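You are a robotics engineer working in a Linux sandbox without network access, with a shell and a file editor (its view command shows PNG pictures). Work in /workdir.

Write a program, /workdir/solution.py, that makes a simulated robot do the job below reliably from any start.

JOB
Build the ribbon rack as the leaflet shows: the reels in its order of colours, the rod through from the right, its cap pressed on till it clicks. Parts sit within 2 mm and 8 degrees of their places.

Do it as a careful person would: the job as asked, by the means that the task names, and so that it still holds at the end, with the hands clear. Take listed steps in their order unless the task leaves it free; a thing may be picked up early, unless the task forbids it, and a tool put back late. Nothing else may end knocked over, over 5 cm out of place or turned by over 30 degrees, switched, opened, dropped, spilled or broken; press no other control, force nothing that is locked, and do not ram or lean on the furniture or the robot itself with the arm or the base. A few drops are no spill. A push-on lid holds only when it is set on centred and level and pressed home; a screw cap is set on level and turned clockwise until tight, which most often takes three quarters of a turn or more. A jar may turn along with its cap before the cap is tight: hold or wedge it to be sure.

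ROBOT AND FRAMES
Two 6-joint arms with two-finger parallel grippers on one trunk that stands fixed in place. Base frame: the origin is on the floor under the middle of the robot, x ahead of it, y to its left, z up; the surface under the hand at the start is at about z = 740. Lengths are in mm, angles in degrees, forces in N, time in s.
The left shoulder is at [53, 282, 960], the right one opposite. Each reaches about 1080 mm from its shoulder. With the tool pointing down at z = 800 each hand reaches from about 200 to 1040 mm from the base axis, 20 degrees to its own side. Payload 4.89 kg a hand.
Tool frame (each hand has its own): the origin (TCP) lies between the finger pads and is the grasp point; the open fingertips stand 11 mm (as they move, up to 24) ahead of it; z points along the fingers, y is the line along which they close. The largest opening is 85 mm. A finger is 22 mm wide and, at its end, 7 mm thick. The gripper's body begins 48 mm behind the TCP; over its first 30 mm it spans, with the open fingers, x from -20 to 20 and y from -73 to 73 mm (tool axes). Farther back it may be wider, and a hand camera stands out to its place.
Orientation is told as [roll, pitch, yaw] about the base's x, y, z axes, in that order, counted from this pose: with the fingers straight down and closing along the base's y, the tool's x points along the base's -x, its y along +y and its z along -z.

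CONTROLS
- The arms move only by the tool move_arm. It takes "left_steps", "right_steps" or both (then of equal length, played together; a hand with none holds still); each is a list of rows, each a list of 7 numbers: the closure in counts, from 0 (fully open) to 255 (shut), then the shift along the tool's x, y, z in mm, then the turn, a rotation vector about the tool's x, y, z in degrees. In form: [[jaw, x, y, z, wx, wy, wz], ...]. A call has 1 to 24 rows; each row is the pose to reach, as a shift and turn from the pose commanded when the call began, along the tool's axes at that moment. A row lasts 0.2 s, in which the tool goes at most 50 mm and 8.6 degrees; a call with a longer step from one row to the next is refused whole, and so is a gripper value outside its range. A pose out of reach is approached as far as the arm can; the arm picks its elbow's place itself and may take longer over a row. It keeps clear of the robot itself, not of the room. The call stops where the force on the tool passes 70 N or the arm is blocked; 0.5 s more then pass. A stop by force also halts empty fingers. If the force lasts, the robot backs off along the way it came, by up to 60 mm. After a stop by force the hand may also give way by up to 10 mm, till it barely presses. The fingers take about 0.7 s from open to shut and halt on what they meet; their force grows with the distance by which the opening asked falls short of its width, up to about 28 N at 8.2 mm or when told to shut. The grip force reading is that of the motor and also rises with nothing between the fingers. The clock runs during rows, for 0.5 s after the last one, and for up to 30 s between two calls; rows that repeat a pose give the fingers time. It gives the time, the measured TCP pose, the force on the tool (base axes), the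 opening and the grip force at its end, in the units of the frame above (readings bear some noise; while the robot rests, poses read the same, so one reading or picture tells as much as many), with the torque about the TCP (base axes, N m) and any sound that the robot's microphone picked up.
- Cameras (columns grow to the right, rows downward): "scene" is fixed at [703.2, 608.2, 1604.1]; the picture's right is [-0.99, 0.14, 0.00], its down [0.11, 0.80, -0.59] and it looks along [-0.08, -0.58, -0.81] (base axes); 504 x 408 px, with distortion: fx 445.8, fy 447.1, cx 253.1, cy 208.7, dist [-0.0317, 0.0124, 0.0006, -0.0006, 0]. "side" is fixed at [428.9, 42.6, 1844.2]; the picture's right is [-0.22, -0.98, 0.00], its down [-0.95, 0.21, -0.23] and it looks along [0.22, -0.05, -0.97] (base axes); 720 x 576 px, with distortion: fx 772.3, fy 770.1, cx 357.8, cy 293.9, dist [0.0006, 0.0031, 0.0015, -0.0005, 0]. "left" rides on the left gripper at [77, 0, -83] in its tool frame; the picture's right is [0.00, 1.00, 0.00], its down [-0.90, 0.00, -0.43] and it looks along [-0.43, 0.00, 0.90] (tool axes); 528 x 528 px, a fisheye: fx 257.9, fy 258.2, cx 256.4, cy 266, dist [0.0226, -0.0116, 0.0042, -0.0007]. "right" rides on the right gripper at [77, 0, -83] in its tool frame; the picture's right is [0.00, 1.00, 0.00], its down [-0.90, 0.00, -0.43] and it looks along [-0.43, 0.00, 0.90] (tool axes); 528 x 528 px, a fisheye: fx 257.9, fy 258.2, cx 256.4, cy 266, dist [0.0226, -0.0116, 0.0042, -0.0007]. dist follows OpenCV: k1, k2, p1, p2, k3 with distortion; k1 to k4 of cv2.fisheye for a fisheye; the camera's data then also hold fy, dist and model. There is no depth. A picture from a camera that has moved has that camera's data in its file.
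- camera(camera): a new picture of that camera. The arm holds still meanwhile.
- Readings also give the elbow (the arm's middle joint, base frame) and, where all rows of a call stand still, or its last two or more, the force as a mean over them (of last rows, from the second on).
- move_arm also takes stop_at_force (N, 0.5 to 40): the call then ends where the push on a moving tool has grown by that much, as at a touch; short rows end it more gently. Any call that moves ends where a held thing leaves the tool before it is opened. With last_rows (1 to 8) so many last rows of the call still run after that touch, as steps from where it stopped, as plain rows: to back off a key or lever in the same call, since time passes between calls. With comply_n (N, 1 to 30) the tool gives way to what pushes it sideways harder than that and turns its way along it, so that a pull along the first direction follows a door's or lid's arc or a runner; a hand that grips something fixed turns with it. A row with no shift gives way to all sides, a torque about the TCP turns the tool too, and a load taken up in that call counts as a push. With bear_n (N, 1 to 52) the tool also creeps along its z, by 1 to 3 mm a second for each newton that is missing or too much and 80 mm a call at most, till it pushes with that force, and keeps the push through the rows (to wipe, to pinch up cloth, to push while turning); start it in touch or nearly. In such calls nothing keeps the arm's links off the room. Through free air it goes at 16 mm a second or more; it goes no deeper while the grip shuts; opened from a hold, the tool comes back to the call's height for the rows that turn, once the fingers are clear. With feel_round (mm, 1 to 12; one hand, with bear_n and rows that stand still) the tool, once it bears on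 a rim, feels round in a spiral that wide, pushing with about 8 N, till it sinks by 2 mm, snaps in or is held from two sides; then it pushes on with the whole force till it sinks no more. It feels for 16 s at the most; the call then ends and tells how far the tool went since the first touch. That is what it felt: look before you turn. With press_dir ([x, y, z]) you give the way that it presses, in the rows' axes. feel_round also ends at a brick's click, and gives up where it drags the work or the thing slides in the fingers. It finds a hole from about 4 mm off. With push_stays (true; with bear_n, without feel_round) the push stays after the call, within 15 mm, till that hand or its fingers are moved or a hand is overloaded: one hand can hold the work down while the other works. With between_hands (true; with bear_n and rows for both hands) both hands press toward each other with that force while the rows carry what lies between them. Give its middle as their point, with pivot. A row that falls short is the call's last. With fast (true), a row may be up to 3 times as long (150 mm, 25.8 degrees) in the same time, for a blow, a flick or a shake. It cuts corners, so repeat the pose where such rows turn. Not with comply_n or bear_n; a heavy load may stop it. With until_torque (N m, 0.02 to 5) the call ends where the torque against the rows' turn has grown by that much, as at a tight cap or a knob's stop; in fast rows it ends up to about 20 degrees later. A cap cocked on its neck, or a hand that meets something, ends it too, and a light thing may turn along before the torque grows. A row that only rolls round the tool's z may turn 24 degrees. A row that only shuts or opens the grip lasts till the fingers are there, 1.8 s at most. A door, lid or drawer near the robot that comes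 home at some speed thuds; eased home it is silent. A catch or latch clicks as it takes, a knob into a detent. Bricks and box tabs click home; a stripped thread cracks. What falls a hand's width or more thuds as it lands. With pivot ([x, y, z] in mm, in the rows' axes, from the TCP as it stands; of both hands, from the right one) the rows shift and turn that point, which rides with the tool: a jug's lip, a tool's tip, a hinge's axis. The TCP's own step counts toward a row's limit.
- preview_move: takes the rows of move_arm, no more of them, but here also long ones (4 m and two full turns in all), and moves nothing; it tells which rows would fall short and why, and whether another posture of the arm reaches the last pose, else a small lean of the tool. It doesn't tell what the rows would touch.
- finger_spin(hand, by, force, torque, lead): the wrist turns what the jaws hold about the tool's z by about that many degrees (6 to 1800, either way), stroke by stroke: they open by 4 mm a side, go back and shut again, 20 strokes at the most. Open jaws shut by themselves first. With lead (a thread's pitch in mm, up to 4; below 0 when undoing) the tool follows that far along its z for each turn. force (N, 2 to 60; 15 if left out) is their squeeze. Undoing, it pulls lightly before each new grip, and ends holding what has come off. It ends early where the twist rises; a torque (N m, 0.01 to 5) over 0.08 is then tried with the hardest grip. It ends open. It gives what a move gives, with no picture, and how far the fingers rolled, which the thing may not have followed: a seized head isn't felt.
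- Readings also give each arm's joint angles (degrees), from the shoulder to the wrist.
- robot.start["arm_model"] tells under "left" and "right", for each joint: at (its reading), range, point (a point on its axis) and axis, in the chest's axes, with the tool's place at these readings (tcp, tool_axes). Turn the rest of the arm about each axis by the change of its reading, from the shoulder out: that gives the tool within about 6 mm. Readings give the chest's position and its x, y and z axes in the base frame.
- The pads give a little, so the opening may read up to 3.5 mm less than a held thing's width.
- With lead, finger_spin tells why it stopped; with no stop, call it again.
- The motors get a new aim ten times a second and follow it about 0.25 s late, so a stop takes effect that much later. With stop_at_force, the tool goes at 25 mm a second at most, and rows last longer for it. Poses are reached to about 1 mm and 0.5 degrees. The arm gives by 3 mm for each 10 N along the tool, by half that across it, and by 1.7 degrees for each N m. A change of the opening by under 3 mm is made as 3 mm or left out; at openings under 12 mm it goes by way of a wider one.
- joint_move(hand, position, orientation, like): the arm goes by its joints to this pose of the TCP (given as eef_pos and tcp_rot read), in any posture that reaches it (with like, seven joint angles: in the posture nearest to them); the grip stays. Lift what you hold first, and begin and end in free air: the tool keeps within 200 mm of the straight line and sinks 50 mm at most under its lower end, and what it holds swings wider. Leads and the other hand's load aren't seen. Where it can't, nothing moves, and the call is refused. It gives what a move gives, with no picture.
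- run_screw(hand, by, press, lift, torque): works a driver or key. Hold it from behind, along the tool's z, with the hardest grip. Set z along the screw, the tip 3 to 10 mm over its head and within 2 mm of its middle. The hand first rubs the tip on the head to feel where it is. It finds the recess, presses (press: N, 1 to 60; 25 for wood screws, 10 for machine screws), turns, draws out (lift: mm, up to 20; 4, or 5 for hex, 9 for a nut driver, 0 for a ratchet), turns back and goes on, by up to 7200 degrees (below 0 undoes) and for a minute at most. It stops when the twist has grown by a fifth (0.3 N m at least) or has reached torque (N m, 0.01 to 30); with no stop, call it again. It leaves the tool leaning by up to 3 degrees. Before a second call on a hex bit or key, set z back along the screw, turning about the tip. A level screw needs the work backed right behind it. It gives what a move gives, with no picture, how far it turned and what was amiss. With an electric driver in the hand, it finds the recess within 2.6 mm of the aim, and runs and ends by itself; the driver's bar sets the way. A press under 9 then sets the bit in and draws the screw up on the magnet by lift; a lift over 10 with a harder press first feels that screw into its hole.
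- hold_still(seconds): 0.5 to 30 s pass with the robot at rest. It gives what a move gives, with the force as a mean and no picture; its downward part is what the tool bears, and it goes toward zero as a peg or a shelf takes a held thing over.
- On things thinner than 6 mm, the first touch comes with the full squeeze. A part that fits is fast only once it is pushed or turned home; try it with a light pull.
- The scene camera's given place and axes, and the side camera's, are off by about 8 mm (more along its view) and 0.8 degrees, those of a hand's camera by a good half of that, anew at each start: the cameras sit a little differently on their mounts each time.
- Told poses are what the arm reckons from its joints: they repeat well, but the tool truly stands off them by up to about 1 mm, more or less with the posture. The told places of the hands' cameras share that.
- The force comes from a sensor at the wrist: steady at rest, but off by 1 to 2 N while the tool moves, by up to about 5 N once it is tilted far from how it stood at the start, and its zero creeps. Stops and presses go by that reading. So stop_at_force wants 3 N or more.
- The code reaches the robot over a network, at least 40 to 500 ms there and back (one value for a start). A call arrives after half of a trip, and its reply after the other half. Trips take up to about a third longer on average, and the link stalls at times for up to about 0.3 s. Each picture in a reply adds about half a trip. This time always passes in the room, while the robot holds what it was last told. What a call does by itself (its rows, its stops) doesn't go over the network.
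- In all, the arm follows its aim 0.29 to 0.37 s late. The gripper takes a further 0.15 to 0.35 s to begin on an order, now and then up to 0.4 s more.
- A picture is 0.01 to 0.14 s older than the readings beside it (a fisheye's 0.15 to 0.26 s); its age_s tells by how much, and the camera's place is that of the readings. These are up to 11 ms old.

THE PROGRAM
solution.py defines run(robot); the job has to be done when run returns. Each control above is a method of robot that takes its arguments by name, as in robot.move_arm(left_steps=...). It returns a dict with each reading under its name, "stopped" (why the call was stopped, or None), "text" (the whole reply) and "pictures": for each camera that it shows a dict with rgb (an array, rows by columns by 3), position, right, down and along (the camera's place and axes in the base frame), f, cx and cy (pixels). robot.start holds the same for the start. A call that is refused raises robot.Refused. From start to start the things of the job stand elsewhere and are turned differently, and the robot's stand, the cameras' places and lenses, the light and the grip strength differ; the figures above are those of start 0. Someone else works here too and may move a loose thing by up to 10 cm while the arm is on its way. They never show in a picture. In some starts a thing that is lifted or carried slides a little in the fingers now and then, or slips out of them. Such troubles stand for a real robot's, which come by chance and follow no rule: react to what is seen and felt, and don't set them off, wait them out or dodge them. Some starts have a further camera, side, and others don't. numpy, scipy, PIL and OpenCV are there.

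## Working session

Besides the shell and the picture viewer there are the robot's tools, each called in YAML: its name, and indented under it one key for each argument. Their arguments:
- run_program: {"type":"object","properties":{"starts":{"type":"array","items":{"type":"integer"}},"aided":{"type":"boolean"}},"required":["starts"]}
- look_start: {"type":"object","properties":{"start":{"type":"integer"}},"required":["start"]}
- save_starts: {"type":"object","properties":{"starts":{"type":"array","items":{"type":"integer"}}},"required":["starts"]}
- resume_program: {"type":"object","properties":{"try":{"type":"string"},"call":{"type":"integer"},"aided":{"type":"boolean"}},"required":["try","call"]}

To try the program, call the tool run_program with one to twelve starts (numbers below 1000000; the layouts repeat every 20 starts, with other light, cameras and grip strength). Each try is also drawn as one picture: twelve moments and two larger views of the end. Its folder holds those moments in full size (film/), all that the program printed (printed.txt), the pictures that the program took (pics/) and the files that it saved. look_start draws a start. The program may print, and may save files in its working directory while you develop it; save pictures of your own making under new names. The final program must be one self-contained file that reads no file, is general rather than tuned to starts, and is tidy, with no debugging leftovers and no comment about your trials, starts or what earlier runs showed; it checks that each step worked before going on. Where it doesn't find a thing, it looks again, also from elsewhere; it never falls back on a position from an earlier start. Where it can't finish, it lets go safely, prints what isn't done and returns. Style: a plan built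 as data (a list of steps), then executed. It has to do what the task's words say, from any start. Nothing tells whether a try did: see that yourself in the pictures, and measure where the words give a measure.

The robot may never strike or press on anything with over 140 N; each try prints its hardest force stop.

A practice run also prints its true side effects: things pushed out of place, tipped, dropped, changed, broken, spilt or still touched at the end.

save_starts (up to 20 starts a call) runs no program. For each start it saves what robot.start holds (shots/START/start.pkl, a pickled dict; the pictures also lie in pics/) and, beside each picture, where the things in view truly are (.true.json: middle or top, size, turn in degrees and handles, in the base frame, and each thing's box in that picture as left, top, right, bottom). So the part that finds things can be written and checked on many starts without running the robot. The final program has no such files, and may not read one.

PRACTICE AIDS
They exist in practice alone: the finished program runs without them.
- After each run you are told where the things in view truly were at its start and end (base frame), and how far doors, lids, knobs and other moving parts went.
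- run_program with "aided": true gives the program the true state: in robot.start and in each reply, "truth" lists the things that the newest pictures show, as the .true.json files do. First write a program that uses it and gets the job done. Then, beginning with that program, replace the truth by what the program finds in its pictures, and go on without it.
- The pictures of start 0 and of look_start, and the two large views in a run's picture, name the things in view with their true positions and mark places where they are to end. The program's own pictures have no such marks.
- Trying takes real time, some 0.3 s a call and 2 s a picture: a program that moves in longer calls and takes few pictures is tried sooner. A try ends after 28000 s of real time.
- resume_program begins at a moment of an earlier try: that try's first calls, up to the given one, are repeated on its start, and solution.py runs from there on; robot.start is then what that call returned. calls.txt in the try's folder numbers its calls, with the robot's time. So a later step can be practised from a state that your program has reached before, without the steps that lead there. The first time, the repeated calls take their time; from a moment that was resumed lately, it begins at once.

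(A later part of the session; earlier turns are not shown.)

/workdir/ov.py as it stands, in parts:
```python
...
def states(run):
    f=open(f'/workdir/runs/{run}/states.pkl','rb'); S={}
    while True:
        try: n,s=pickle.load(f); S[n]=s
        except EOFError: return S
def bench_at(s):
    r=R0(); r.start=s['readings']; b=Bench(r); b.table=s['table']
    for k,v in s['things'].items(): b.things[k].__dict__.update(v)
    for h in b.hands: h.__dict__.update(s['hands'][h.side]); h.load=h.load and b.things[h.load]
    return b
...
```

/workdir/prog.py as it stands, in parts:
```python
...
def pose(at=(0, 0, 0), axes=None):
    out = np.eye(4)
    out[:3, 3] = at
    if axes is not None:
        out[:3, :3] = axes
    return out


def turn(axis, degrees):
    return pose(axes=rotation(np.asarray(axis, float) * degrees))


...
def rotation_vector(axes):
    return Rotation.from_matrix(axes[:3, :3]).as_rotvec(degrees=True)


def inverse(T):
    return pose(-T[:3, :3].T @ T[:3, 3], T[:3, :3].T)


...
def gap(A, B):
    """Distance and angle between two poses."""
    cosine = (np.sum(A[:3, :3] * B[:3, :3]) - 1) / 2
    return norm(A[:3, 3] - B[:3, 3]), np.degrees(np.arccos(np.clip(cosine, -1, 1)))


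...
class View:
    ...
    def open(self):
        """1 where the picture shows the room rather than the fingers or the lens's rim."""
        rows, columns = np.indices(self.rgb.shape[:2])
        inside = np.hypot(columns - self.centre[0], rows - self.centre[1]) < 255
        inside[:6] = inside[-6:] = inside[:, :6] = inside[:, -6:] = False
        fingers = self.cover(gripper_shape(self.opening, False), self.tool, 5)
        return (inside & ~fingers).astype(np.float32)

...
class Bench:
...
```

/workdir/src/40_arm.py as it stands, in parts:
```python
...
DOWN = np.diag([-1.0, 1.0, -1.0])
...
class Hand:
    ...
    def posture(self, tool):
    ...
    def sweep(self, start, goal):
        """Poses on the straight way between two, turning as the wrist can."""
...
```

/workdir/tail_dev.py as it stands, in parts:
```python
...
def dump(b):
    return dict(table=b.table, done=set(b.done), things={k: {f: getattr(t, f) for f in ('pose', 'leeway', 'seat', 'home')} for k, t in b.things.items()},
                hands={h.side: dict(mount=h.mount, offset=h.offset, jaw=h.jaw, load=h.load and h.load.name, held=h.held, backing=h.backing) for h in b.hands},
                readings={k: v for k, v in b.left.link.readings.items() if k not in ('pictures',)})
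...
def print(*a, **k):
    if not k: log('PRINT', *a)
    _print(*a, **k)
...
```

```bash
cd /workdir; cat src/80_steps.py src/90_plan.py; cat tail_dev.py
```

```text
# --------------------------------------------------------------------------
# The steps. Each one checks its own result and raises Setback if it is wrong.
# --------------------------------------------------------------------------
LIGHT_GUARD = 4.0                   # N, less than it takes to shove the full rack
HARDEST_PRESS = 52.0                # N on the cap


def spot(bench, thing, views):
    """Finds a thing that lies in its usual way."""
    guesses = bench.search(thing, views, thing.kind.rests[:1])
    if guesses and guesses[0].merit > SURE:
        bench.note(thing, guesses[0].pose)
    else:
        bench.find(thing)


def survey(bench):
    """Finds the table and the kit, and calibrates the hands' cameras on the base."""
    things = bench.things
    for thing in things.values():
        thing.pose, thing.leeway = thing.pose if thing is bench.room else None, None
    views = bench.overview()
    middle, foot = find_table(views)
    bench.table = middle[0] - 390, foot[0] + 170, middle[1] - 585, middle[1] + 585
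    bench.note(bench.room, on_table(*foot, 0))
    spot(bench, bench.base, views)
    close = [bench.look_at(hand, bench.base.middle, 230, yaw if hand is bench.right else -yaw, slant)
             for hand in (bench.right, bench.left) for yaw, slant in ((-80, 25), (-35, 50), (0, 5), (45, 35), (90, 15))]
    bench.note(bench.base, calibrate(bench.hands, close, bench.base, [bench.room]))

    full = Thing("holder", FULL_HOLDER, "wood")
    spot(bench, full, views)
    bench.note(things["holder"], full.pose)
    sort_plates(bench, [full.pose @ pose(slot) for slot in HOLDER_SLOTS], views)
    sort_reels(bench, views)
    spot(bench, things["ruler"], views)
    spot(bench, things["rod"], views)
    rod = things["rod"].pose
    bench.note(things["stand"], on_table(*place(rod, (-116, 0, 0))[:2], heading(rod)))
    spot(bench, things["cap"], views)


def sort_plates(bench, slots, views):
    """The two darkest plates in the holder are the cheeks."""
    search = Search(Thing("plate", DIVIDER), views, [])

    def lightness(slot):
        top = place(slot, np.c_[np.zeros(12), arc(14, (0, 48), step=30)])
        return np.median([sample(views[v].tones, views[v].project(top))[:, 2] for v in search.best_views(top[0], 3)])

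    slots = sorted(slots, key=lightness)
    for kind, own in ((CHEEK, slots[:2]), (DIVIDER, slots[2:])):
        plates = [thing for thing in bench.things.values() if thing.kind is kind]
        for plate, slot in zip(plates, sorted(own, key=lambda slot: slot[1, 3])):
            bench.note(plate, slot, LOOSE)


def sort_reels(bench, views):
    """Finds the reels by their shape, then tells them apart by hue."""
    any_reel, found = Thing("reel", REEL), []
    for guess in bench.search(any_reel, views, REEL.rests[:1]):
        if guess.merit > SURE and all(gap(guess.pose, other)[0] > 40 for other in found):
            found.append(guess.pose)
    search, colours = Search(any_reel, views, []), list(RIBBONS)
    errors = np.array([[search.hue_error(at, colour) for at in found] for colour in colours])
    for c, f in zip(*linear_sum_assignment(errors ** 2)):
        bench.note(bench.things[f"{colours[c]} reel"], found[f])
    for colour in colours:
        if bench.things[f"{colour} reel"].leeway is None:
            bench.find(bench.things[f"{colour} reel"])


def well_placed(at):
    return abs(wrap(heading(at) + 90)) < 20 and 500 < at[0, 3] < 790 and abs(at[1, 3]) < 160 and at[2, 2] > 0.999


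def face_base(bench):
    """Stands the base with its pegs toward the robot, where both hands reach both of its ends."""
    base = bench.base
    if well_placed(base.pose):
        return
    skyline = bench.skyline(base)
    footprint = np.array(list(itertools.product(np.linspace(-1, 1, 27), np.linspace(-1, 1, 11), [0])))

    def crowding(at):
        return sum(weight * sample(skyline, TableMap.cells(place(at, footprint * (127 + margin, 53 + margin, 0)))).any()
                   for margin, weight in ((0, 1e4), (15, 150), (35, 80)))

    places = [on_table(x, y, yaw) for x in range(520, 760, 15) for y in range(-135, 136, 15) for yaw in (-102, -90, -78)]
    goal = min(places, key=lambda at: crowding(at) + gap(at, on_table(640, 0, -90))[0] + 5 * abs(heading(at) + 90))
    grip = take(bench, base, [goal], 18 * Z)
    if grip is None:
        return move_aside(bench, base) or face_base(bench)
    set_down(bench, grip.hand, goal)
    if not well_placed(base.pose):
        raise Setback("the base does not face the robot")


def hand_for(bench, x):
    return bench.right if x > 0 else bench.left


def rack_views(bench, x):
    """Pictures of the rack about a place along it, from the front and from above."""
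    target, ahead = place(bench.base.pose, (x, AXIS_Y, AXIS_Z)), heading(bench.base.pose) + 90
    views = [bench.look_at(hand_for(bench, x), target, 215, ahead + yaw, slant)
             for yaw, slant in ((x / 5, 50), (0, 8))]
    bench.sight(bench.base, views, 2, 1)
    return views


def is_seated(bench, thing, views):
    """Looks whether a part is in its seat, with more pictures where the given ones leave a doubt."""
    if not (views and bench.shows_in_rack(thing, views) and sits(bench, thing)):
        if not bench.shows_in_rack(thing, rack_views(bench, thing.home[0, 3])):
            bench.lose(thing)
    seated = thing.leeway is not None and sits(bench, thing)
    thing.seat = inverse(bench.base.pose) @ thing.pose if seated else None
    return seated


def check_seat(bench, thing, views=None):
    if not is_seated(bench, thing, views):
        bench.done.discard(thing.name)
        raise Setback(f"the {thing.name} does not sit in its place")


def seat_part(bench, thing):
    """Sets a cheek, a divider, a reel or the ruler into the base."""
    views = None
    if not sits(bench, thing):
        grip = fetch(bench, thing)
        let_in(bench, grip)
        thing.pose = bench.base.pose @ thing.home
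        views = [release(bench, grip.hand, LOOSE)]
        bench.sight(bench.base, views, 2, 1)
    check_seat(bench, thing, views)


def thirds(parts):
    """The middle of each third of the rack, and the parts that belong there."""
    return [(x, [part for part in parts if abs(part.home[0, 3] - x) < 41]) for x in (-80, 0, 80)]


def inspect(bench):
    """Looks the whole rack over; the step of a part that is amiss comes due again."""
    for x, parts in thirds(bench.riders(bench.base)):
        views = rack_views(bench, x)
        for part in parts:
            check_seat(bench, part, views)


def rack_x(bench, at):
    return (inverse(bench.base.pose) @ at)[0, 3]


def watch_rod(bench, hand):
    """Pictures of the rod's way in, by the hand that holds it and by the other one."""
    mouth = place(bench.base.pose, (CHEEK_FACE + 30, AXIS_Y, AXIS_Z))
    ahead, watcher = heading(bench.base.pose) + 90, bench.other(hand)
    views = [bench.look_at(watcher, mouth, 220, ahead + yaw, slant) for yaw, slant in ((-40, 20), (-15, 62))]
    return views + [hand.look()]


def tip_inside(bench, rod):
    x, y, z = place(inverse(bench.base.pose) @ rod.pose, -ROD_LENGTH * X)
    return -200 < x < CHEEK_FACE + 3 and np.hypot(y - AXIS_Y, z - AXIS_Z) < 14


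def feed_rod(bench, grip):
    """Leads the held rod through the holes as far as the fingers can go; the other hand watches the base."""
    hand, rod, watcher = grip.hand, grip.hand.load, bench.other(grip.hand)
    stages = np.linspace(ROD_LENGTH - 15, grip.short, 4)
    for nudge in 2 * NUDGES:
        out = min(ROD.approach[0], rack_x(bench, rod.pose) - CHEEK_FACE + 8)
        line_up(bench, grip, (out, *nudge), lambda: watch_rod(bench, hand))
        bench.look_at(watcher, place(bench.base.pose, (-50, 0, 30)), 240, heading(bench.base.pose) + 80, 45)
        aims, before = [tool_at(bench, grip, (stage, *nudge)) for stage in stages if stage < out], bench.base.pose
        for aim in aims:
            stopped = hand.move(aim, mm=5, guard=LIGHT_GUARD)
            bench.sight(bench.base, [watcher.look()], 5, 1)
            if stopped or not close_by(before, bench.base.pose, 3, 1):
                break
        else:
            return
    raise Setback("the rod does not pass the holes")


def upright(bench, hand, x, z):
    """The tool pointing down over the rod's axis, with the camera toward the middle of the rack."""
    outward = 1 if hand is bench.right else -1
    return bench.base.pose @ pose((x, AXIS_Y, z), np.diag([-outward, outward, -1.0]))


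def pusher(bench, hand, x):
    """The tool's pose with the side of the shut fingers at x on the rod's axis."""
    return upright(bench, hand, x, AXIS_Z + fingertip(0) - 11) @ pose(-11 * X)


def push_knob(bench):
    """The right hand's shut fingers push the rod's knob up to the cheek, and stay behind it."""
    hand, rod = bench.right, bench.things["rod"]
    hand.set_jaw(0)
    bench.travel(hand, pusher(bench, hand, rack_x(bench, rod.pose) + KNOB_LENGTH + 12))
    hand.move(pusher(bench, hand, CHEEK_FACE + KNOB_LENGTH + 0.2), mm=4, guard=LIGHT_GUARD)
    rod.pose = bench.base.pose @ pose((rack_x(bench, hand.tool) - 11 - KNOB_LENGTH, AXIS_Y, ROD_Z))


def step_back(bench, hand):
    """Draws pushing fingers back from the rack's end and lifts them."""
    back = hand.tool @ pose(-10 * X)
    hand.move(back, shifted(back, 60 * Z), mm=15)


def thread_rod(bench, rod):
    """Leads the rod in from the right and pushes it home."""
    if not sits(bench, rod, (ROD.short + 10, 2, 3)):
        grip = fetch(bench, rod, [bench.right])
        hand = grip.hand
        if tip_inside(bench, rod):
            hand.move(tool_at(bench, grip, (rack_x(bench, rod.pose) - CHEEK_FACE, 0, 0)), mm=3)
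        else:
            bench.travel(hand, tool_at(bench, grip, ROD.approach))
        try:
            feed_rod(bench, grip)
        except Setback:
            if hand.load:
                depth = CHEEK_FACE + ROD.approach[0] - rack_x(bench, rod.pose)
                hand.move(shifted(hand.tool, max(0, depth) * rod.pose[:3, 0]), mm=5)
            raise
        release(bench, hand, LOOSE)
    push_knob(bench)
    step_back(bench, bench.right)
    check_seat(bench, rod)


def start_cap(bench, cap):
    """Takes the cap and slips it over the rod's tip, with the other hand behind the knob."""
    grip = fetch(bench, cap, [bench.left])
    bench.travel(grip.hand, tool_at(bench, grip, CAP.approach))
    push_knob(bench)
    bench.right.backing = True
    for nudge in 2 * NUDGES:
        line_up(bench, grip, np.add(CAP.approach, (0, *nudge)))
        grip.hand.move(tool_at(bench, grip, (-grip.short, *nudge)), mm=2.5, guard=GUARD)
        if seat_error(bench, cap)[0][0] > -CAP.short:
            return release(bench, grip.hand, LOOSE)
        grip.hand.move(tool_at(bench, grip, (CAP.approach[0], *nudge)), mm=5)
    raise Setback("the cap does not go over the rod")


def squeeze(bench):
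    """Both hands' shut fingers close in on cap and knob till the cap clicks, then draw back."""
    link, axis = bench.left.link, bench.base.pose[:3, 0]

    def advance(mm):
        link.call("move_arm", **{f"{hand.side}_steps": [[SHUT, mm, 0, 0, 0, 0, 0]] * 2 for hand in bench.hands})
        return np.subtract(bench.right.reading("force"), bench.left.reading("force")) @ axis / 2

    unloaded, gone = advance(-2), 0
    while not link.clicked and gone < 22:
        gone += 0.8
        if abs(advance(0.8) - unloaded) > HARDEST_PRESS:
            break
    advance(-gone - 5)


def press_cap(bench, cap):
    """Sets the cap on the rod's left end and presses it on till it clicks."""
    hand = bench.left
    if sits(bench, cap, (CAP.short + 3, 1, 1)):
        push_knob(bench)
        bench.right.backing = True
    else:
        start_cap(bench, cap)
    hand.set_jaw(0)
    bench.travel(hand, pusher(bench, hand, rack_x(bench, cap.pose) - CAP_LENGTH - 10))
    hand.move(pusher(bench, hand, -CHEEK_FACE - CAP_LENGTH), mm=2.5, guard=3)
    squeeze(bench)
    bench.right.backing = False
    for pressing in bench.hands:
        step_back(bench, pressing)
    check_seat(bench, cap)
    if not hand.link.clicked:
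        raise Setback("the cap has not clicked")


def slide_reel(bench, reel):
    """Takes a reel by its rim and slides it along the rod to the middle of its bay."""
    hand = hand_for(bench, reel.home[0, 3])
    height = AXIS_Z + fingertip(REEL.width) - 9
    tool = upright(bench, hand, rack_x(bench, reel.pose), height)
    hand.set_jaw(REEL.width + 12)
    bench.travel(hand, shifted(tool, 45 * Z))
    if not hand.move(tool, mm=5, guard=GUARD):
        hand.fingers(REEL.width - 3)
        hand.move(upright(bench, hand, reel.home[0, 3], height + 0.4), mm=1)
        hand.fingers(REEL.width + 10)
    hand.move(shifted(hand.tool, 45 * Z), mm=20)


def centre_reels(bench):
    """Brings back the reels that the rod has dragged along."""
    for x, reels in thirds([thing for thing in bench.things.values() if thing.kind is REEL]):
        for _ in range(4):
            views = rack_views(bench, x)
            astray = [r for r in reels if bench.shows_in_rack(r, views) and abs(seat_error(bench, r)[0][0]) > 1.3]
            if not astray:
                break
            for reel in reversed(astray):
                slide_reel(bench, reel)
        else:
            raise Setback("the reels do not stay in the middle of their bays")


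# --------------------------------------------------------------------------
# The plan, in the leaflet's order
# --------------------------------------------------------------------------
@dataclass
class Step:
    title: str                      # for a part, its name
    action: callable
    seat: np.ndarray = None         # the part's place in the rack


PLAN = [
    Step("finding the kit", survey),
    Step("standing the base", face_base),
    Step("left cheek", seat_part, pose((-CHEEK_X, AXIS_Y, SLOT_FLOOR))),
    Step("right cheek", seat_part, pose((CHEEK_X, AXIS_Y, SLOT_FLOOR))),
    *(Step(f"divider {n}", seat_part, pose(((n - 3.5) * PITCH, AXIS_Y, SLOT_FLOOR))) for n in range(1, 7)),
    *(Step(f"{colour} reel", seat_part, pose(((n - 3) * PITCH, AXIS_Y, AXIS_Z))) for n, colour in enumerate(RIBBONS)),
    Step("the check before the rod", inspect),
    Step("rod", thread_rod, pose((CHEEK_FACE, AXIS_Y, ROD_Z))),
    Step("cap", press_cap, pose((-CHEEK_FACE - 0.5, AXIS_Y, ROD_Z))),
    Step("ruler", seat_part, pose((0, PEG_Y, BASE_TOP))),
    Step("centring the reels", centre_reels),
]
ATTEMPTS = 8


def free_hands(bench):
    for hand in bench.hands:
        hand.backing = False
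        hand.move(shifted(hand.tool, max(0, TABLE + 140 - hand.tool[2, 3]) * Z), mm=25)
    for hand in bench.hands:
        if hand.load:
            put_away(bench, hand)


def recover(bench):
    """After a setback: lifts the hands, empties the fingers and finds what is lost."""
    free_hands(bench)
    if PLAN[0].title in bench.done:
        for thing in bench.things.values():
            if thing.leeway is None:
                bench.find(thing)


def withdraw(bench):
    with contextlib.suppress(Setback):
        free_hands(bench)
    for hand in bench.hands:
        with contextlib.suppress(Setback):
            bench.park(hand)


def carry_out(bench, step):
    if step.seat is None:
        step.action(bench)
    else:
        bench.things[step.title].home = step.seat
        step.action(bench, bench.things[step.title])
    bench.done.add(step.title)


def run(robot):
    bench, setbacks, troubled = Bench(robot), collections.Counter(), False
    while due := [step for step in PLAN if step.title not in bench.done]:
        if setbacks[due[0].title] == ATTEMPTS:
            break
        try:
            if troubled:
                recover(bench)
            carry_out(bench, due[0])
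            troubled = False
        except Setback as setback:
            print(f"{due[0].title}: {setback}")
            setbacks[due[0].title] += 1
            troubled = True
    withdraw(bench)
    print("not done: " + ", ".join(step.title for step in due) if due else "the rack is built")
# ---- dev tail ----
import pickle, time, os, json, traceback, sys
np.set_printoptions(precision=1, suppress=True, linewidth=200)
CFG = json.load(open('/workdir/cfg.json'))
LOG = open('log.txt', 'w'); STATES = open('states.pkl', 'wb')
D = type('D', (), dict(n=0, bench=None, t=0.0, truth=None, cpu=0))
def log(*a): print(f'[{D.n} {D.t:.0f}s]', *a, file=LOG, flush=True)
def dump(b):
    return dict(table=b.table, done=set(b.done), things={k: {f: getattr(t, f) for f in ('pose', 'leeway', 'seat', 'home')} for k, t in b.things.items()},
                hands={h.side: dict(mount=h.mount, offset=h.offset, jaw=h.jaw, load=h.load and h.load.name, held=h.held, backing=h.backing) for h in b.hands},
                readings={k: v for k, v in b.left.link.readings.items() if k not in ('pictures',)})
def restore(b, s):
    b.table = s['table']; b.done = s.get('done', set())
    for k, v in s['things'].items(): b.things[k].__dict__.update(v)
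    for h in b.hands:
        h.__dict__.update(s['hands'][h.side]); h.load = h.load and b.things[h.load]
_call = Link.call
def call(self, control, **a):
    if D.bench: pickle.dump((D.n, dump(D.bench)), STATES); STATES.flush()
    r = _call(self, control, **a); D.n += 1; D.t = r.get('time', D.t)
    if control == 'camera': D.truth = r.get('truth')
    heard = [l for l in r['text'].split('\n') if 'heard' in l or 'sound' in l]
    if r.get('stopped') or heard or ('left_steps' in a and 'right_steps' in a):
        sides = [s for s in ('left', 'right') if s + '_steps' in a]
        log('  !', (r.get('stopped') or '')[:75], heard, *[(s, np.array(r[s + '_eef_pos']), np.array(r[s + '_force'])) for s in sides])
    return r
Link.call = call
def versus(t):
    names = {'base': 'rack base'}
    own = names.get(t.name) or {CHEEK: 'end cheek', DIVIDER: 'divider', REEL: 'ribbon reel'}.get(t.kind)
    c = [np.array(q['centre']) for q in (D.truth or []) if q['name'] == own and 'centre' in q]
    if not c or t.pose is None: return ''
    e = min((t.middle - q for q in c), key=norm)
    return f'err{e}'
_near = Search.near
def near(self, at, *a, **k):
    t = time.process_time(); g = _near(self, at, *a, **k); D.last = f'm{g.merit:.2f} q{g.quality:.2f} n{g.support} moved{place(g.pose, g.shape.middle) - place(at, g.shape.middle)} {gap(g.pose, at)[1]:.1f}deg cpu{time.process_time() - t:.1f}'
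    return g
Search.near = near
def wrapm(cls, name, after):
    f = getattr(cls, name) if cls else globals()[name]
    def g(*a, **k):
        r = None
        try:
            r = f(*a, **k); return r
        finally:
            try: after(r, *a, **k)
            except Exception as e: log('logfail', name, repr(e))
    if cls: setattr(cls, name, g)
    else: globals()[name] = g
wrapm(Bench, 'sight', lambda r, b, t, *a, **k: log('  sight', t.name, D.last, versus(t)))
wrapm(Bench, 'shows_held', lambda r, b, h, *a: log('  held', h.load.name, D.last, versus(h.load), 'w', h.width))
wrapm(Bench, 'search', lambda r, b, t, v, rests, *a, **k: log('  search', t.name, len(v), 'views', 'rests' if rests else 'free', *[f'{g.merit:.2f}{g.pose[:3, 3].round()}' for g in r[:3]]))
wrapm(Bench, 'find', lambda r, b, t: log('  find', t.name, t.leeway is not None, versus(t)))
wrapm(None, 'choose_grip', lambda g, b, t, *a, **k: log('  grip', t.name, g and f"{g.hand.side} c{g.cost:.1f} t{tilt(g.start @ g.tool):.0f}/{tilt(g.goal @ g.tool):.0f} s{g.short:.0f}"))
wrapm(Hand, 'fingers', lambda r, h, o: log('  fingers', h.side, o, '->', h.width))
_print = print
def print(*a, **k):
    if not k: log('PRINT', *a)
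    _print(*a, **k)
_init = Bench.__init__
def init(self, robot):
    _init(self, robot); D.bench = self
    res = CFG.get('resume')
    if res:
        f = open(f"/workdir/runs/{res['try']}/states.pkl", 'rb')
        while True:
            n, s = pickle.load(f)
            if n == res['call']: break
        restore(self, s); D.n = n
        for p in PLAN:
            if p.seat is not None and p.title in self.done: self.things[p.title].home = p.seat
        self.left.link.clicked = 'cap' in self.done
        if 'step' in res: self.done = {p.title for p in PLAN[:[p.title for p in PLAN].index(res['step'])]}
    if CFG.get('until'): PLAN[:] = PLAN[:[p.title for p in PLAN].index(CFG['until']) + 1]
Bench.__init__ = init
_carry = carry_out
def carry_out(b, step):
    log('STEP', step.title, f'cpu {time.process_time():.0f}'); return _carry(b, step)
wrapm(Bench, 'in_rack', lambda g, b, t, v: log('  in_rack', t.name, len(v), f'q{g.quality:.2f} n{g.support}', place(inverse(b.base.pose) @ g.pose, t.shape.middle) - place(t.home, t.shape.middle)))
_run = run
def run(robot):
    try: _run(robot)
    except Exception:
        log(traceback.format_exc()); _print('CRASH', traceback.format_exc()[-300:])
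    if D.bench: pickle.dump((D.n, dump(D.bench)), STATES); STATES.flush()
    log('END', f'cpu {time.process_time():.0f}')
```

```bash
cd /workdir; grep -n "STEP cap" runs/013_start83/log.txt | head -2; awk '/STEP rod/{f=1} f' runs/013_start83/log.txt | cut -c1-200 | head -110
```

```text
257:[364 959s] STEP cap cpu 131
271:[388 1019s] STEP cap cpu 140
[323 853s] STEP rod cpu 117
[323 853s]   grip rod right c1.6 t0/0 s88
[325 863s]   sight rod m1.63 q0.68 n67 moved[-0.2 -2.   0. ] 0.0deg cpu0.2 
[327 867s]   sight rod m1.64 q0.73 n65 moved[-0.1  0.3  0.1] 0.1deg cpu0.2 
[328 870s]   fingers right 0 -> 7.5
[335 885s]   held rod m1.09 q0.55 n117 moved[ 0.   0.1 -0.1] 0.0deg cpu0.5  w 7.5
[335 885s]   sight base m1.28 q0.74 n1113 moved[-0.2  0.3  0.6] 0.2deg cpu1.2 err[ 0.7 -0.  -0.1]
[341 898s]   held rod m1.10 q0.54 n113 moved[-0.   0.4 -0.6] 0.5deg cpu0.5  w 7.5
[341 898s]   sight base m1.30 q0.76 n1147 moved[-0.3 -0.2  0.4] 0.1deg cpu1.2 err[ 0.4 -0.1 -0.2]
[346 909s]   sight base m1.57 q0.76 n885 moved[ 0.3 -0.6 -0. ] 0.1deg cpu0.5 err[ 1.5 -0.3 -0.6]
[348 914s]   sight base m1.56 q0.78 n905 moved[-0.8 -0.4  0.5] 0.4deg cpu0.5 err[ 1.5 -0.2 -0.7]
[350 919s]   sight base m1.54 q0.76 n880 moved[-0.8 -0.4  0.5] 0.3deg cpu0.5 err[ 1.4 -0.2 -0.6]
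[352 924s]   sight base m1.49 q0.75 n863 moved[-0.3 -0.3  0.1] 0.2deg cpu0.5 err[ 1.4 -0.3 -0.3]
[353 928s]   fingers right 14 -> 14.4
[364 959s]   sight base m1.45 q0.81 n1478 moved[-0.7  0.   0.3] 0.3deg cpu1.0 err[ 0.8 -0.2 -0.2]
[364 959s]   in_rack rod 2 q0.76 n58 [0.5 0.1 0. ]
[364 959s] STEP cap cpu 131
[364 959s]   grip cap left c6.6 t52/37 s0
[368 977s]   sight cap m1.93 q0.82 n40 moved[ 1.   0.3 -0.1] 0.0deg cpu0.2 
[370 981s]   sight cap m2.00 q0.76 n26 moved[-0.1 -0.1  0.4] 0.0deg cpu0.2 
[371 984s]   grip cap left c6.6 t53/37 s0
[373 988s]   sight cap m1.96 q0.83 n40 moved[ 0.   0.1 -0.4] 0.0deg cpu0.2 
[375 992s]   sight cap m2.03 q0.76 n26 moved[ 0.4 -0.2  0.2] 0.0deg cpu0.2 
[376 994s]   grip cap left c6.7 t53/37 s0
[378 998s]   sight cap m1.94 q0.82 n40 moved[-0.5  0.2 -0.1] 0.0deg cpu0.2 
[380 1002s]   sight cap m2.06 q0.79 n27 moved[ 0.2 -0.2  0.3] 0.0deg cpu0.2 
[381 1004s]   grip cap left c6.7 t53/37 s0
[383 1009s]   sight cap m1.99 q0.86 n42 moved[-0.5 -0.  -0.2] 0.0deg cpu0.2 
[385 1012s]   sight cap m2.03 q0.76 n26 moved[0.1 0.3 0.2] 0.0deg cpu0.2 
[386 1015s] PRINT cap: the cap could not be gripped
[388 1019s] STEP cap cpu 140
[388 1019s]   grip cap left c6.7 t53/37 s0
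[390 1023s]   sight cap m1.92 q0.81 n39 moved[-0.3 -0.5 -0.2] 0.0deg cpu0.2 
[392 1027s]   sight cap m2.02 q0.76 n26 moved[ 0.6  0.3 -0.1] 0.0deg cpu0.1 
[393 1029s]   grip cap left c6.7 t53/37 s0
[395 1033s]   sight cap m1.97 q0.84 n41 moved[ 0.  -0.7 -0.1] 0.1deg cpu0.2 
[397 1037s]   sight cap m2.04 q0.76 n26 moved[-0.1  0.5  0.4] 0.0deg cpu0.2 
[398 1040s]   grip cap left c6.7 t53/37 s0
[400 1044s]   sight cap m2.01 q0.88 n43 moved[-0.5 -0.2 -0.2] 0.0deg cpu0.1 
[402 1048s]   sight cap m2.03 q0.84 n37 moved[-0.   0.4  0. ] 0.0deg cpu0.2 
[403 1050s]   grip cap left c6.7 t53/37 s0
[405 1054s]   sight cap m2.05 q0.92 n45 moved[ 0.1 -0.3 -0.2] 0.0deg cpu0.2 
[407 1058s]   sight cap m2.02 q0.76 n26 moved[0.5 0.3 0.2] 0.0deg cpu0.2 
[408 1061s] PRINT cap: the cap could not be gripped
[410 1064s] STEP cap cpu 149
[410 1064s]   grip cap left c6.7 t53/37 s0
[412 1068s]   sight cap m1.98 q0.86 n42 moved[-0.2 -0.3 -0.3] 0.0deg cpu0.2 
[414 1072s]   sight cap m2.14 q0.88 n30 moved[-0.5  0.4  0.4] 0.0deg cpu0.2 
[415 1074s]   grip cap left c6.7 t53/37 s0
[417 1078s]   sight cap m2.02 q0.90 n44 moved[ 0.1 -0.1 -0.2] 0.1deg cpu0.1 
[419 1082s]   sight cap m2.06 q0.80 n28 moved[ 0.5 -0.   0.1] 0.0deg cpu0.1 
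[420 1085s]   grip cap left c6.7 t53/37 s0
[422 1089s]   sight cap m1.94 q0.83 n40 moved[-0.5 -0.5 -0.1] 0.0deg cpu0.1 
[424 1093s]   sight cap m2.13 q0.87 n33 moved[-0.2  0.3  0.2] 0.0deg cpu0.1 
[425 1095s]   grip cap left c6.7 t53/37 s0
[427 1099s]   sight cap m2.02 q0.90 n44 moved[ 0.   0.  -0.2] 0.1deg cpu0.1 
[429 1103s]   sight cap m2.00 q0.82 n40 moved[ 0.7 -0.5  0.1] 0.1deg cpu0.1 
[430 1106s] PRINT cap: the cap could not be gripped
[432 1109s] STEP cap cpu 158
[432 1109s]   grip cap left c6.7 t53/37 s0
[434 1113s]   sight cap m1.92 q0.80 n39 moved[-0.2  0.3 -0.2] 0.0deg cpu0.2 
[436 1117s]   sight cap m2.02 q0.76 n26 moved[0.4 0.5 0.3] 0.1deg cpu0.2 
[437 1120s]   grip cap left c6.7 t53/37 s0
[439 1124s]   sight cap m1.97 q0.85 n41 moved[-0.4 -0.1 -0.2] 0.0deg cpu0.2 
[441 1128s]   sight cap m2.02 q0.76 n26 moved[-0.2  0.3  0.2] 0.0deg cpu0.1 
[442 1130s]   grip cap left c6.7 t53/37 s0
[444 1135s]   sight cap m1.98 q0.86 n42 moved[ 0.1 -0.5 -0.2] 0.1deg cpu0.2 
[446 1138s]   sight cap m1.98 q0.80 n39 moved[0.5 0.1 0.1] 0.1deg cpu0.2 
[447 1141s]   grip cap left c6.7 t53/37 s0
[449 1146s]   sight cap m1.97 q0.84 n41 moved[-0.2  0.2 -0.2] 0.0deg cpu0.1 
[451 1149s]   sight cap m2.02 q0.76 n26 moved[-0.4 -0.6  0.5] 0.0deg cpu0.1 
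[452 1152s] PRINT cap: the cap could not be gripped
[454 1156s] STEP cap cpu 168
[454 1156s]   grip cap left c6.7 t53/37 s0
[456 1160s]   sight cap m2.00 q0.88 n43 moved[ 0.2  0.6 -0.3] 0.0deg cpu0.1 
[458 1164s]   sight cap m2.03 q0.77 n27 moved[0.3 0.2 0.1] 0.0deg cpu0.1 
[459 1166s]   grip cap left c6.7 t53/37 s0
[461 1171s]   sight cap m2.09 q0.96 n47 moved[-0.4 -0.4 -0.2] 0.0deg cpu0.2 
[463 1174s]   sight cap m2.16 q0.91 n31 moved[-0.5  0.7  0.4] 0.0deg cpu0.1 
[464 1177s]   grip cap left c6.7 t53/37 s0
[466 1181s]   sight cap m2.11 q0.98 n48 moved[-0.  -0.4 -0.1] 0.1deg cpu0.2 
[468 1185s]   sight cap m1.98 q0.72 n29 moved[ 0.4  0.3 -0. ] 0.0deg cpu0.1 
[469 1188s]   grip cap left c6.7 t53/37 s0
[471 1192s]   sight cap m2.07 q0.94 n46 moved[-0.3 -0.5 -0.1] 0.1deg cpu0.2 
[473 1196s]   sight cap m2.03 q0.76 n26 moved[ 0.6  0.2 -0.1] 0.0deg cpu0.1 
[474 1199s] PRINT cap: the cap could not be gripped
[476 1202s] STEP cap cpu 178
[476 1202s]   grip cap left c6.7 t53/37 s0
[478 1207s]   sight cap m2.08 q0.96 n47 moved[-0.2  0.  -0.1] 0.1deg cpu0.2 
[480 1210s]   sight cap m2.00 q0.74 n28 moved[0.3 0.  0.1] 0.0deg cpu0.1 
[481 1213s]   grip cap left c6.7 t53/37 s0
[483 1217s]   sight cap m2.00 q0.88 n43 moved[-0.1 -0.3 -0.2] 0.1deg cpu0.1 
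[485 1221s]   sight cap m2.00 q0.75 n27 moved[0.2 0.4 0.2] 0.0deg cpu0.2 
[486 1224s]   grip cap left c6.7 t53/37 s0
[488 1228s]   sight cap m2.05 q0.92 n45 moved[ 0.1 -0.5 -0.2] 0.1deg cpu0.2 
[490 1232s]   sight cap m1.98 q0.80 n35 moved[-0.3  0.3 -0. ] 0.1deg cpu0.2 
[491 1235s]   grip cap left c6.7 t53/37 s0
[493 1239s]   sight cap m2.01 q0.88 n43 moved[ 0.2 -0.3 -0.1] 0.1deg cpu0.2 
[495 1243s]   sight cap m2.10 q0.92 n45 moved[-0.4  0.   0.3] 0.1deg cpu0.2 
[496 1245s] PRINT cap: the cap could not be gripped
[498 1249s] STEP cap cpu 189
[498 1249s]   grip cap left c6.7 t53/37 s0
[500 1254s]   sight cap m1.96 q0.84 n41 moved[ 0.5 -0.4 -0.1] 0.0deg cpu0.2 
[502 1258s]   sight cap m2.17 q0.93 n39 moved[-0.4  0.5  0.3] 0.2deg cpu0.2 
[503 1260s]   grip cap left c6.7 t53/37 s0
[505 1265s]   sight cap m2.08 q0.96 n47 moved[-0.1  0.1 -0.3] 0.0deg cpu0.2 
[507 1269s]   sight cap m2.01 q0.76 n26 moved[0.  0.1 0.3] 0.1deg cpu0.1 
[508 1272s]   grip cap left c6.7 t53/37 s0
[510 1276s]   sight cap m1.99 q0.86 n42 moved[ 0.3 -0.1 -0.2] 0.1deg cpu0.2 
[512 1280s]   sight cap m1.98 q0.74 n25 moved[-0.4  0.3  0. ] 0.0deg cpu0.2 
```

```bash
cd /workdir; ls runs/013_start83 runs/013_start83/film; cat ov.py; cat tr.py
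```

```text
runs/013_start83:
calls.txt
film
film.png
log.txt
pics
printed.txt
solution.py
states.pkl

runs/013_start83/film:
00_0s.png
01_49s.png
02_96s.png
03_163s.png
04_235s.png
05_331s.png
06_457s.png
07_640s.png
08_882s.png
09_1033s.png
10_1210s.png
11_1350s.png
# usage: ov.py RUN n1 n2 ... [-c crop] [-r raw]; draws the program's world on its pictures
from off import *
import json
from PIL import Image
def states(run):
    f=open(f'/workdir/runs/{run}/states.pkl','rb'); S={}
    while True:
        try: n,s=pickle.load(f); S[n]=s
        except EOFError: return S
def bench_at(s):
    r=R0(); r.start=s['readings']; b=Bench(r); b.table=s['table']
    for k,v in s['things'].items(): b.things[k].__dict__.update(v)
    for h in b.hands: h.__dict__.update(s['hands'][h.side]); h.load=h.load and b.things[h.load]
    return b
def view_at(run,n,S,b=None):
    cams=[int(l.split()[0]) for l in open(f'/workdir/runs/{run}/calls.txt') if 'camera' in l]
    files=sorted(glob.glob(f'/workdir/runs/{run}/pics/*.png'),key=lambda f:int(f.split('/')[-1].split('_')[0]))
    f=files[cams.index(n)-len(cams)]
    j=json.load(open(f[:-4]+'.json')); j['rgb']=np.array(Image.open(f).convert('RGB')); side=f[:-4].split('_')[-1]
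    own=bench_at(S[n]); v=View(getattr(own,side),j)
    if b: v.hand=getattr(b,side)
    return own,v
if __name__=='__main__':
    run=glob.glob(f'/workdir/runs/{sys.argv[1]}*')[0].split('/')[-1]; S=states(run); ims=[]
    args=sys.argv[2:]; raw='-r' in args; full='-f' in args
    for n in [int(a) for a in args if a[0]!='-']:
        b,v=view_at(run,n,S)
        im=draw(v,[] if raw else [(t.shape,t.pose) for t in b.known(b.room)],scale=2)
        im=cv2.resize(im,None,fx=.62,fy=.62,interpolation=cv2.INTER_AREA) if full else im[300:940,200:840]
        cv2.putText(im,str(n),(5,20),0,.7,(0,255,255),2); ims.append(im)
    k=min(len(ims),3 if len(ims)!=4 else 2)
    while len(ims)%k: ims.append(ims[0]*0)
    cv2.imwrite('/workdir/v/a.png',np.vstack([np.hstack(ims[i:i+k]) for i in range(0,len(ims),k)]))
# usage: tr.py RUN : true rack-frame offsets of plates and reels whenever they change (aided runs)
from ov import *
run=glob.glob(f'/workdir/runs/{sys.argv[1]}*')[0].split('/')[-1]; S=states(run); last=None
for n in sorted(S):
    T=S[n]['readings'].get('truth')
    if not T: continue
    base=[q for q in T if q['name']=='rack base']
    if not base: continue
    if n==sorted(S)[5] : print(base[0])
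    c=np.array(base[0]['centre']); yaw=base[0].get('turn',base[0].get('yaw'))
    B=inverse(pose((c[0],c[1],740))@turn(Z,yaw))
    out=[]
    for name,off in(('ribbon reel',0),('divider',.5)):
        P=np.array([place(B,q['centre']) for q in T if q['name']==name and 'centre' in q]).reshape(-1,3); P=P[np.abs(P[:,1]-13)<8]; P=P[np.argsort(P[:,0])]
        out.append(' '.join(f"{(p[0]/31.8+off-round(p[0]/31.8+off))*31.8:+.1f}/{p[2]:.0f}" for p in P))
    s=f'{c} {yaw} | '+' | '.join(out)
    if s!=last: print(n,s)
    last=s
```

```bash
cd /workdir; export OMP_NUM_THREADS=1 OPENBLAS_NUM_THREADS=1; sed -n 365,373p runs/013_start83/calls.txt | cut -c1-250; cat > t_z.py <<'E'
from ov import *
S=states('013_start83')
np.set_printoptions(precision=1,suppress=True,linewidth=200)
for n in range(366,373):
    r=S[n]['readings']; b=bench_at(S[n])
    print(n, r['left_eef_pos'], r['left_tcp_rot'], r['left_joint angles'], r.get('stopped'), b.left.posture(b.left.tool).strain, b.things['cap'].pose[:3,3])
    if n in (367,369): print(r['text'][:900])
E
python3 t_z.py; python3 ov.py 013_start83 368 370 -f
```

```text
365 969.0 s move_arm
366 971.0 s move_arm
367 977.3 s move_arm
368 977.7 s camera
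369 981.1 s move_arm
370 981.6 s camera
371 983.9 s move_arm
372 987.5 s move_arm
373 988.0 s camera
366 [420.5, 520.5, 1020.5] [0.0, -0.1, -0.1] [-36.5, -17.7, 0.0, 122.8, 105.2, 90.0, -36.7] None 0.6954113711152998 [ 398.  -219.2  740. ]
367 [386.5, -215.8, 816.1] [0.5, -52.6, -15.9] [63.6, 48.8, 0.0, 101.9, 191.8, 126.4, 33.9] None 0.6179832433342216 [ 398.  -219.2  740. ]
time: 977.3
left_eef_pos: [386.5, -215.8, 816.1]
left_tcp_rot: [0.5, -52.6, -15.9]
left_force: [-3.7, 1.9, 2.2]
left_mean force: [-3.53, 1.57, 2.54]
left_torque: [-0.03, -0.09, -0.06]
left_width: 40.5
left_grasp_force: 0.0
left_joint angles: [63.6, 48.8, 0.0, 101.9, 191.8, 126.4, 33.9]
left_elbow: [196.1, 130.2, 1239.9]
right_eef_pos: [420.6, -520.5, 1020.0]
right_tcp_rot: [0.2, 0.2, -0.2]
right_force: [-0.3, -0.3, 0.1]
right_mean force: [-0.34, -0.11, -0.14]
right_torque: [0.06, -0.02, 0.0]
right_width: 85.2
right_grasp_force: 0.1
right_joint angles: [-36.6, -17.4, 0.0, 122.6, 104.9, 90.0, -36.4]
right_elbow: [-37.9, -339.1, 1365.0]
left joints allow a turn about the tool's z of: [210.0, -140.0]
chest position: [-0.1, -0.0, 960.0]
chest axes: [[1.0, 0.0, 0.0], [0.0, 1.0, 0.0], [0.0, 0.0, 1.0]]
368 [386.5, -215.8, 816.1] [0.5, -52.6, -15.9] [63.6, 48.8, 0.0, 101.9, 191.8, 126.4, 33.9] None 0.6179832433342216 [ 399. -219.  740.]
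369 [386.4, -216.3, 778.9] [-0.6, -52.3, -15.0] [63.5, 53.2, 0.0, 101.0, 195.3, 125.8, 34.3] None 0.6095413586351307 [ 399. -219.  740.]
time: 981.1
left_eef_pos: [386.4, -216.3, 778.9]
left_tcp_rot: [-0.6, -52.3, -15.0]
left_force: [-3.1, 1.4, 2.1]
left_torque: [0.01, -0.06, 0.02]
left_width: 40.5
left_grasp_force: 0.0
left_joint angles: [63.5, 53.2, 0.0, 101.0, 195.3, 125.8, 34.3]
left_elbow: [206.0, 111.9, 1213.9]
left hand out of reach, approached as far as the arm can: row 9 (row 9: the arm would meet the robot's body; short by 7.0 mm and 0.0 degrees)
right_eef_pos: [420.6, -520.5, 1020.0]
right_tcp_rot: [0.2, 0.2, -0.2]
right_force: [-0.2, -0.3, -0.2]
right_torque: [0.06, -0.01, 0.0]
right_width: 85.2
right_grasp_force: 0.0
right_joint angles: [-36.6, -17.4, 0.0, 122.7, 104.9, 90.0, -36.4]
right_elbow: [-37.9, -339.1, 1365.0]
left joints allow a turn about the tool's z of: [210.0, -140.0]
chest position: [-0.1, -0.0, 960.0]
chest axes: [[1.0, 0.0, 0.0], [0.0, 1.0, 0.0], [0.0, 0.0, 1.0]]
370 [386.4, -216.3, 778.9] [-0.6, -52.3, -15.0] [63.5, 53.2, 0.0, 101.0, 195.3, 125.8, 34.3] None 0.6095413586351307 [ 398.9 -219.1  740.4]
371 [386.3, -216.2, 828.8] [-0.6, -52.3, -15.1] [63.5, 47.2, 0.0, 102.3, 190.5, 125.8, 34.3] None 0.6084009222037984 [ 398.9 -219.1  740.4]
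372 [387.1, -215.0, 817.5] [0.5, -52.6, -16.4] [63.4, 48.6, 0.0, 102.2, 192.2, 125.9, 33.3] None 0.611239141557928 [ 398.9 -219.1  740.4]
```

View /workdir/v/a.png

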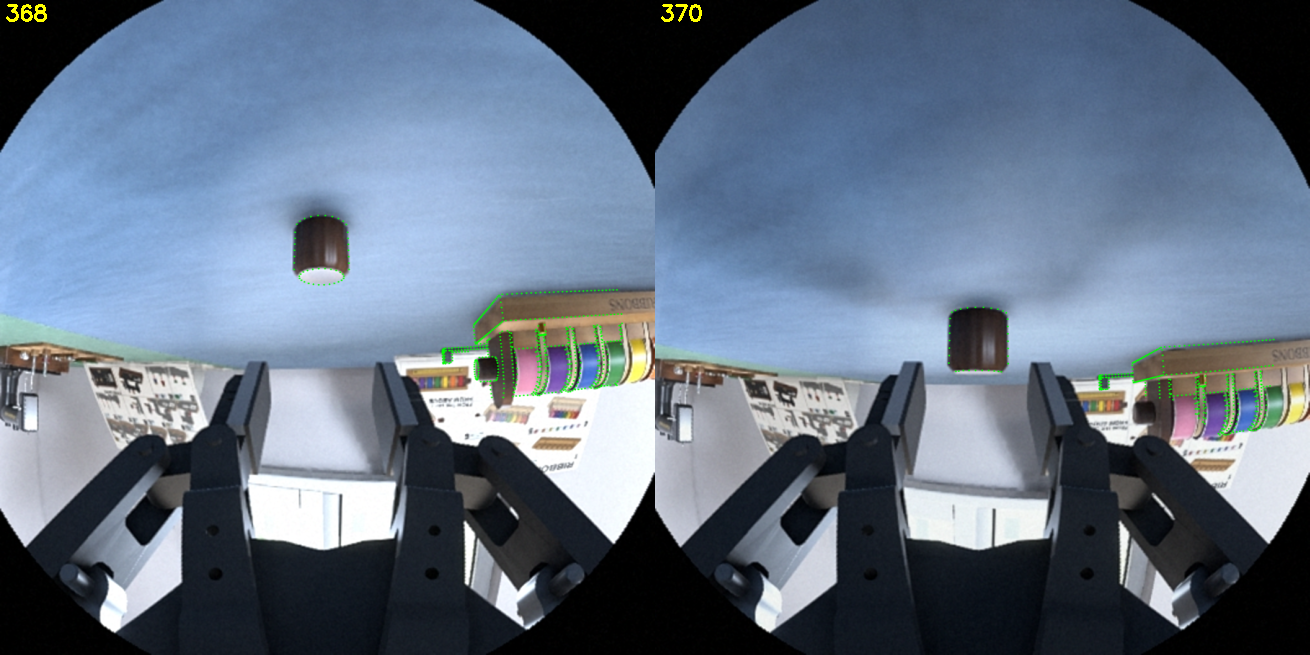

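```bash
cd /workdir; export OMP_NUM_THREADS=1 OPENBLAS_NUM_THREADS=1; cat build.py; cat > t_z.py <<'E'
from ov import *
import re
for run in sorted(glob.glob('runs/013*')):
    S=states(run.split('/')[-1]); c=collections.Counter()
    for n in sorted(S):
        t=S[n]['readings'].get('text','')
        for l in t.split('\n'):
            if 'out of reach' in l or 'short by' in l: c[re.sub(r'[\d.]+','#',l)[:160]]+=1
    print(run, dict(c))
E
python3 t_z.py
cat > tail_probe.py <<'E'
# ---- probe tail ----
import pickle
def run(robot):
    b = Bench(robot); rng = np.random.default_rng(int(abs(b.left.tool[0, 3]) * 10)); out = []
    while len(out) < 500:
        hand = b.hands[len(out) % 2]
        at = np.array([rng.uniform(260, 560), rng.uniform(-520, 520), rng.uniform(760, 950)])
        tool = pose(at) @ turn(Z, rng.uniform(-110, 110)) @ turn(Y, -rng.uniform(0, 68)) @ pose(axes=DOWN) @ turn(Z, rng.uniform(-100, 100))
        p = hand.posture(tool)
        if p.strain > 1 or p.joints[:, 0].min() > 300 or gap(hand.tool, tool)[1] > 140: continue
        path = hand.sweep(hand.tool, tool); path = [path[int(i)] for i in np.linspace(0, len(path) - 1, 7)[1:]]
        back = inverse(hand.tool)
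        rows = [[0, *map(float, (back @ q)[:3, 3]), *map(float, rotation_vector(back @ q))] for q in path]
        try: r = robot.preview_move(**{hand.side + '_steps': rows})
        except robot.Refused as e: r = {'text': 'REFUSED ' + str(e)}
        out.append((hand.side, tool, r['text']))
    pickle.dump(out, open('probe.pkl', 'wb'))
E
python3 build.py tail_probe.py
```

```text
import glob,sys
s=''.join(open(f).read() for f in sorted(glob.glob('/workdir/src/*.py')))
open('/workdir/prog.py','w').write(s)
if len(sys.argv)>1:
    open('/workdir/solution.py','w').write(s if sys.argv[1]=='final' else s+'\n\n'+open(sys.argv[1]).read())
runs/013_start81 {}
runs/013_start82 {"left hand out of reach, approached as far as the arm can: row # (row #: the arm would meet the robot's body; short by # mm and # degrees)": 1}
runs/013_start83 {"left hand out of reach, approached as far as the arm can: row # (row #: the arm would meet the robot's body; short by # mm and # degrees)": 32}
runs/013_start84 {}
runs/013_start85 {}
runs/013_start86 {}
runs/013_start87 {}
runs/013_start88 {}
```

run_program:
  starts: [1,2]

```text
start 1: the program ran to its end; ended at 96 s after 500 calls; force stops 0; side effects: none; picture: runs/014_start1/film.png
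truly, at the start (base frame, mm): rack base middle [676.0, -6.0, 758.0], turned -99.0 degrees; end cheek middle [647.0, 350.0, 784.0], turned -92.0 degrees; divider middle [558.0, 398.0, 778.0], turned -92.0 degrees; divider middle [557.0, 352.0, 778.0], turned -92.0 degrees; divider middle [554.0, 260.0, 778.0], turned -92.0 degrees; divider middle [648.0, 396.0, 778.0], turned -92.0 degrees; divider middle [646.0, 304.0, 778.0], turned -92.0 degrees; divider middle [644.0, 258.0, 778.0], turned -92.0 degrees; end cheek middle [556.0, 306.0, 784.0], turned -92.0 degrees; ribbon reel middle [664.0, -303.0, 751.0], turned -134.0 degrees; ribbon reel middle [781.0, -223.0, 751.0], turned -122.0 degrees; ribbon reel middle [499.0, -470.0, 751.0], turned 59.0 degrees; ribbon reel middle [644.0, -216.0, 751.0], turned 76.0 degrees; ribbon reel middle [629.0, -400.0, 751.0], turned 97.0 degrees; ribbon reel middle [851.0, -358.0, 751.0], turned 46.0 degrees; ribbon reel middle [442.0, -148.0, 751.0], turned 107.0 degrees
truly, at the end (base frame, mm): rack base middle [676.0, -6.0, 758.0], turned -99.0 degrees; end cheek middle [647.0, 350.0, 784.0], turned -92.0 degrees; divider middle [558.0, 398.0, 778.0], turned -92.0 degrees; divider middle [557.0, 352.0, 778.0], turned -92.0 degrees; divider middle [554.0, 260.0, 778.0], turned -92.0 degrees; divider middle [648.0, 396.0, 778.0], turned -92.0 degrees; divider middle [646.0, 304.0, 778.0], turned -92.0 degrees; divider middle [644.0, 258.0, 778.0], turned -92.0 degrees; end cheek middle [556.0, 306.0, 784.0], turned -92.0 degrees; ribbon reel middle [664.0, -303.0, 751.0], turned -134.0 degrees; ribbon reel middle [781.0, -223.0, 751.0], turned -122.0 degrees; ribbon reel middle [499.0, -470.0, 751.0], turned 59.0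 degrees; ribbon reel middle [644.0, -216.0, 751.0], turned 76.0 degrees; ribbon reel middle [629.0, -400.0, 751.0], turned 97.0 degrees; ribbon reel middle [851.0, -358.0, 751.0], turned 46.0 degrees; ribbon reel middle [442.0, -148.0, 751.0], turned 107.0 degrees

start 2: the program ran to its end; ended at 127 s after 500 calls; force stops 0; side effects: none; picture: runs/014_start2/film.png
truly, at the start (base frame, mm): rack base middle [662.0, 3.0, 758.0], turned -90.0 degrees; end cheek middle [739.0, 291.0, 784.0], turned -82.0 degrees; divider middle [644.0, 324.0, 778.0], turned -82.0 degrees; divider middle [650.0, 278.0, 778.0], turned -82.0 degrees; divider middle [663.0, 187.0, 778.0], turned -82.0 degrees; divider middle [733.0, 336.0, 778.0], turned -82.0 degrees; divider middle [746.0, 245.0, 778.0], turned -82.0 degrees; divider middle [752.0, 200.0, 778.0], turned -82.0 degrees; end cheek middle [657.0, 233.0, 784.0], turned -82.0 degrees; ribbon reel middle [546.0, -250.0, 751.0], turned 83.0 degrees; ribbon reel middle [729.0, -200.0, 751.0], turned 136.0 degrees; ribbon reel middle [672.0, -322.0, 751.0], turned -163.0 degrees; ribbon reel middle [503.0, -71.0, 751.0], turned -63.0 degrees; ribbon reel middle [709.0, -460.0, 751.0], turned -12.0 degrees; ribbon reel middle [848.0, -269.0, 751.0], turned -36.0 degrees; ribbon reel middle [509.0, -348.0, 751.0], turned 171.0 degrees
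truly, at the end (base frame, mm): rack base middle [662.0, 3.0, 758.0], turned -90.0 degrees; end cheek middle [739.0, 291.0, 784.0], turned -82.0 degrees; divider middle [644.0, 324.0, 778.0], turned -82.0 degrees; divider middle [650.0, 278.0, 778.0], turned -82.0 degrees; divider middle [663.0, 187.0, 778.0], turned -82.0 degrees; divider middle [733.0, 336.0, 778.0], turned -82.0 degrees; divider middle [746.0, 245.0, 778.0], turned -82.0 degrees; divider middle [752.0, 200.0, 778.0], turned -82.0 degrees; end cheek middle [657.0, 233.0, 784.0], turned -82.0 degrees; ribbon reel middle [546.0, -250.0, 751.0], turned 83.0 degrees; ribbon reel middle [729.0, -200.0, 751.0], turned 136.0 degrees; ribbon reel middle [672.0, -322.0, 751.0], turned -163.0 degrees; ribbon reel middle [503.0, -71.0, 751.0], turned -63.0 degrees; ribbon reel middle [709.0, -460.0, 751.0], turned -12.0 degrees; ribbon reel middle [848.0, -269.0, 751.0], turned -36.0 degrees; ribbon reel middle [509.0, -348.0, 751.0], turned 171.0 degrees
```

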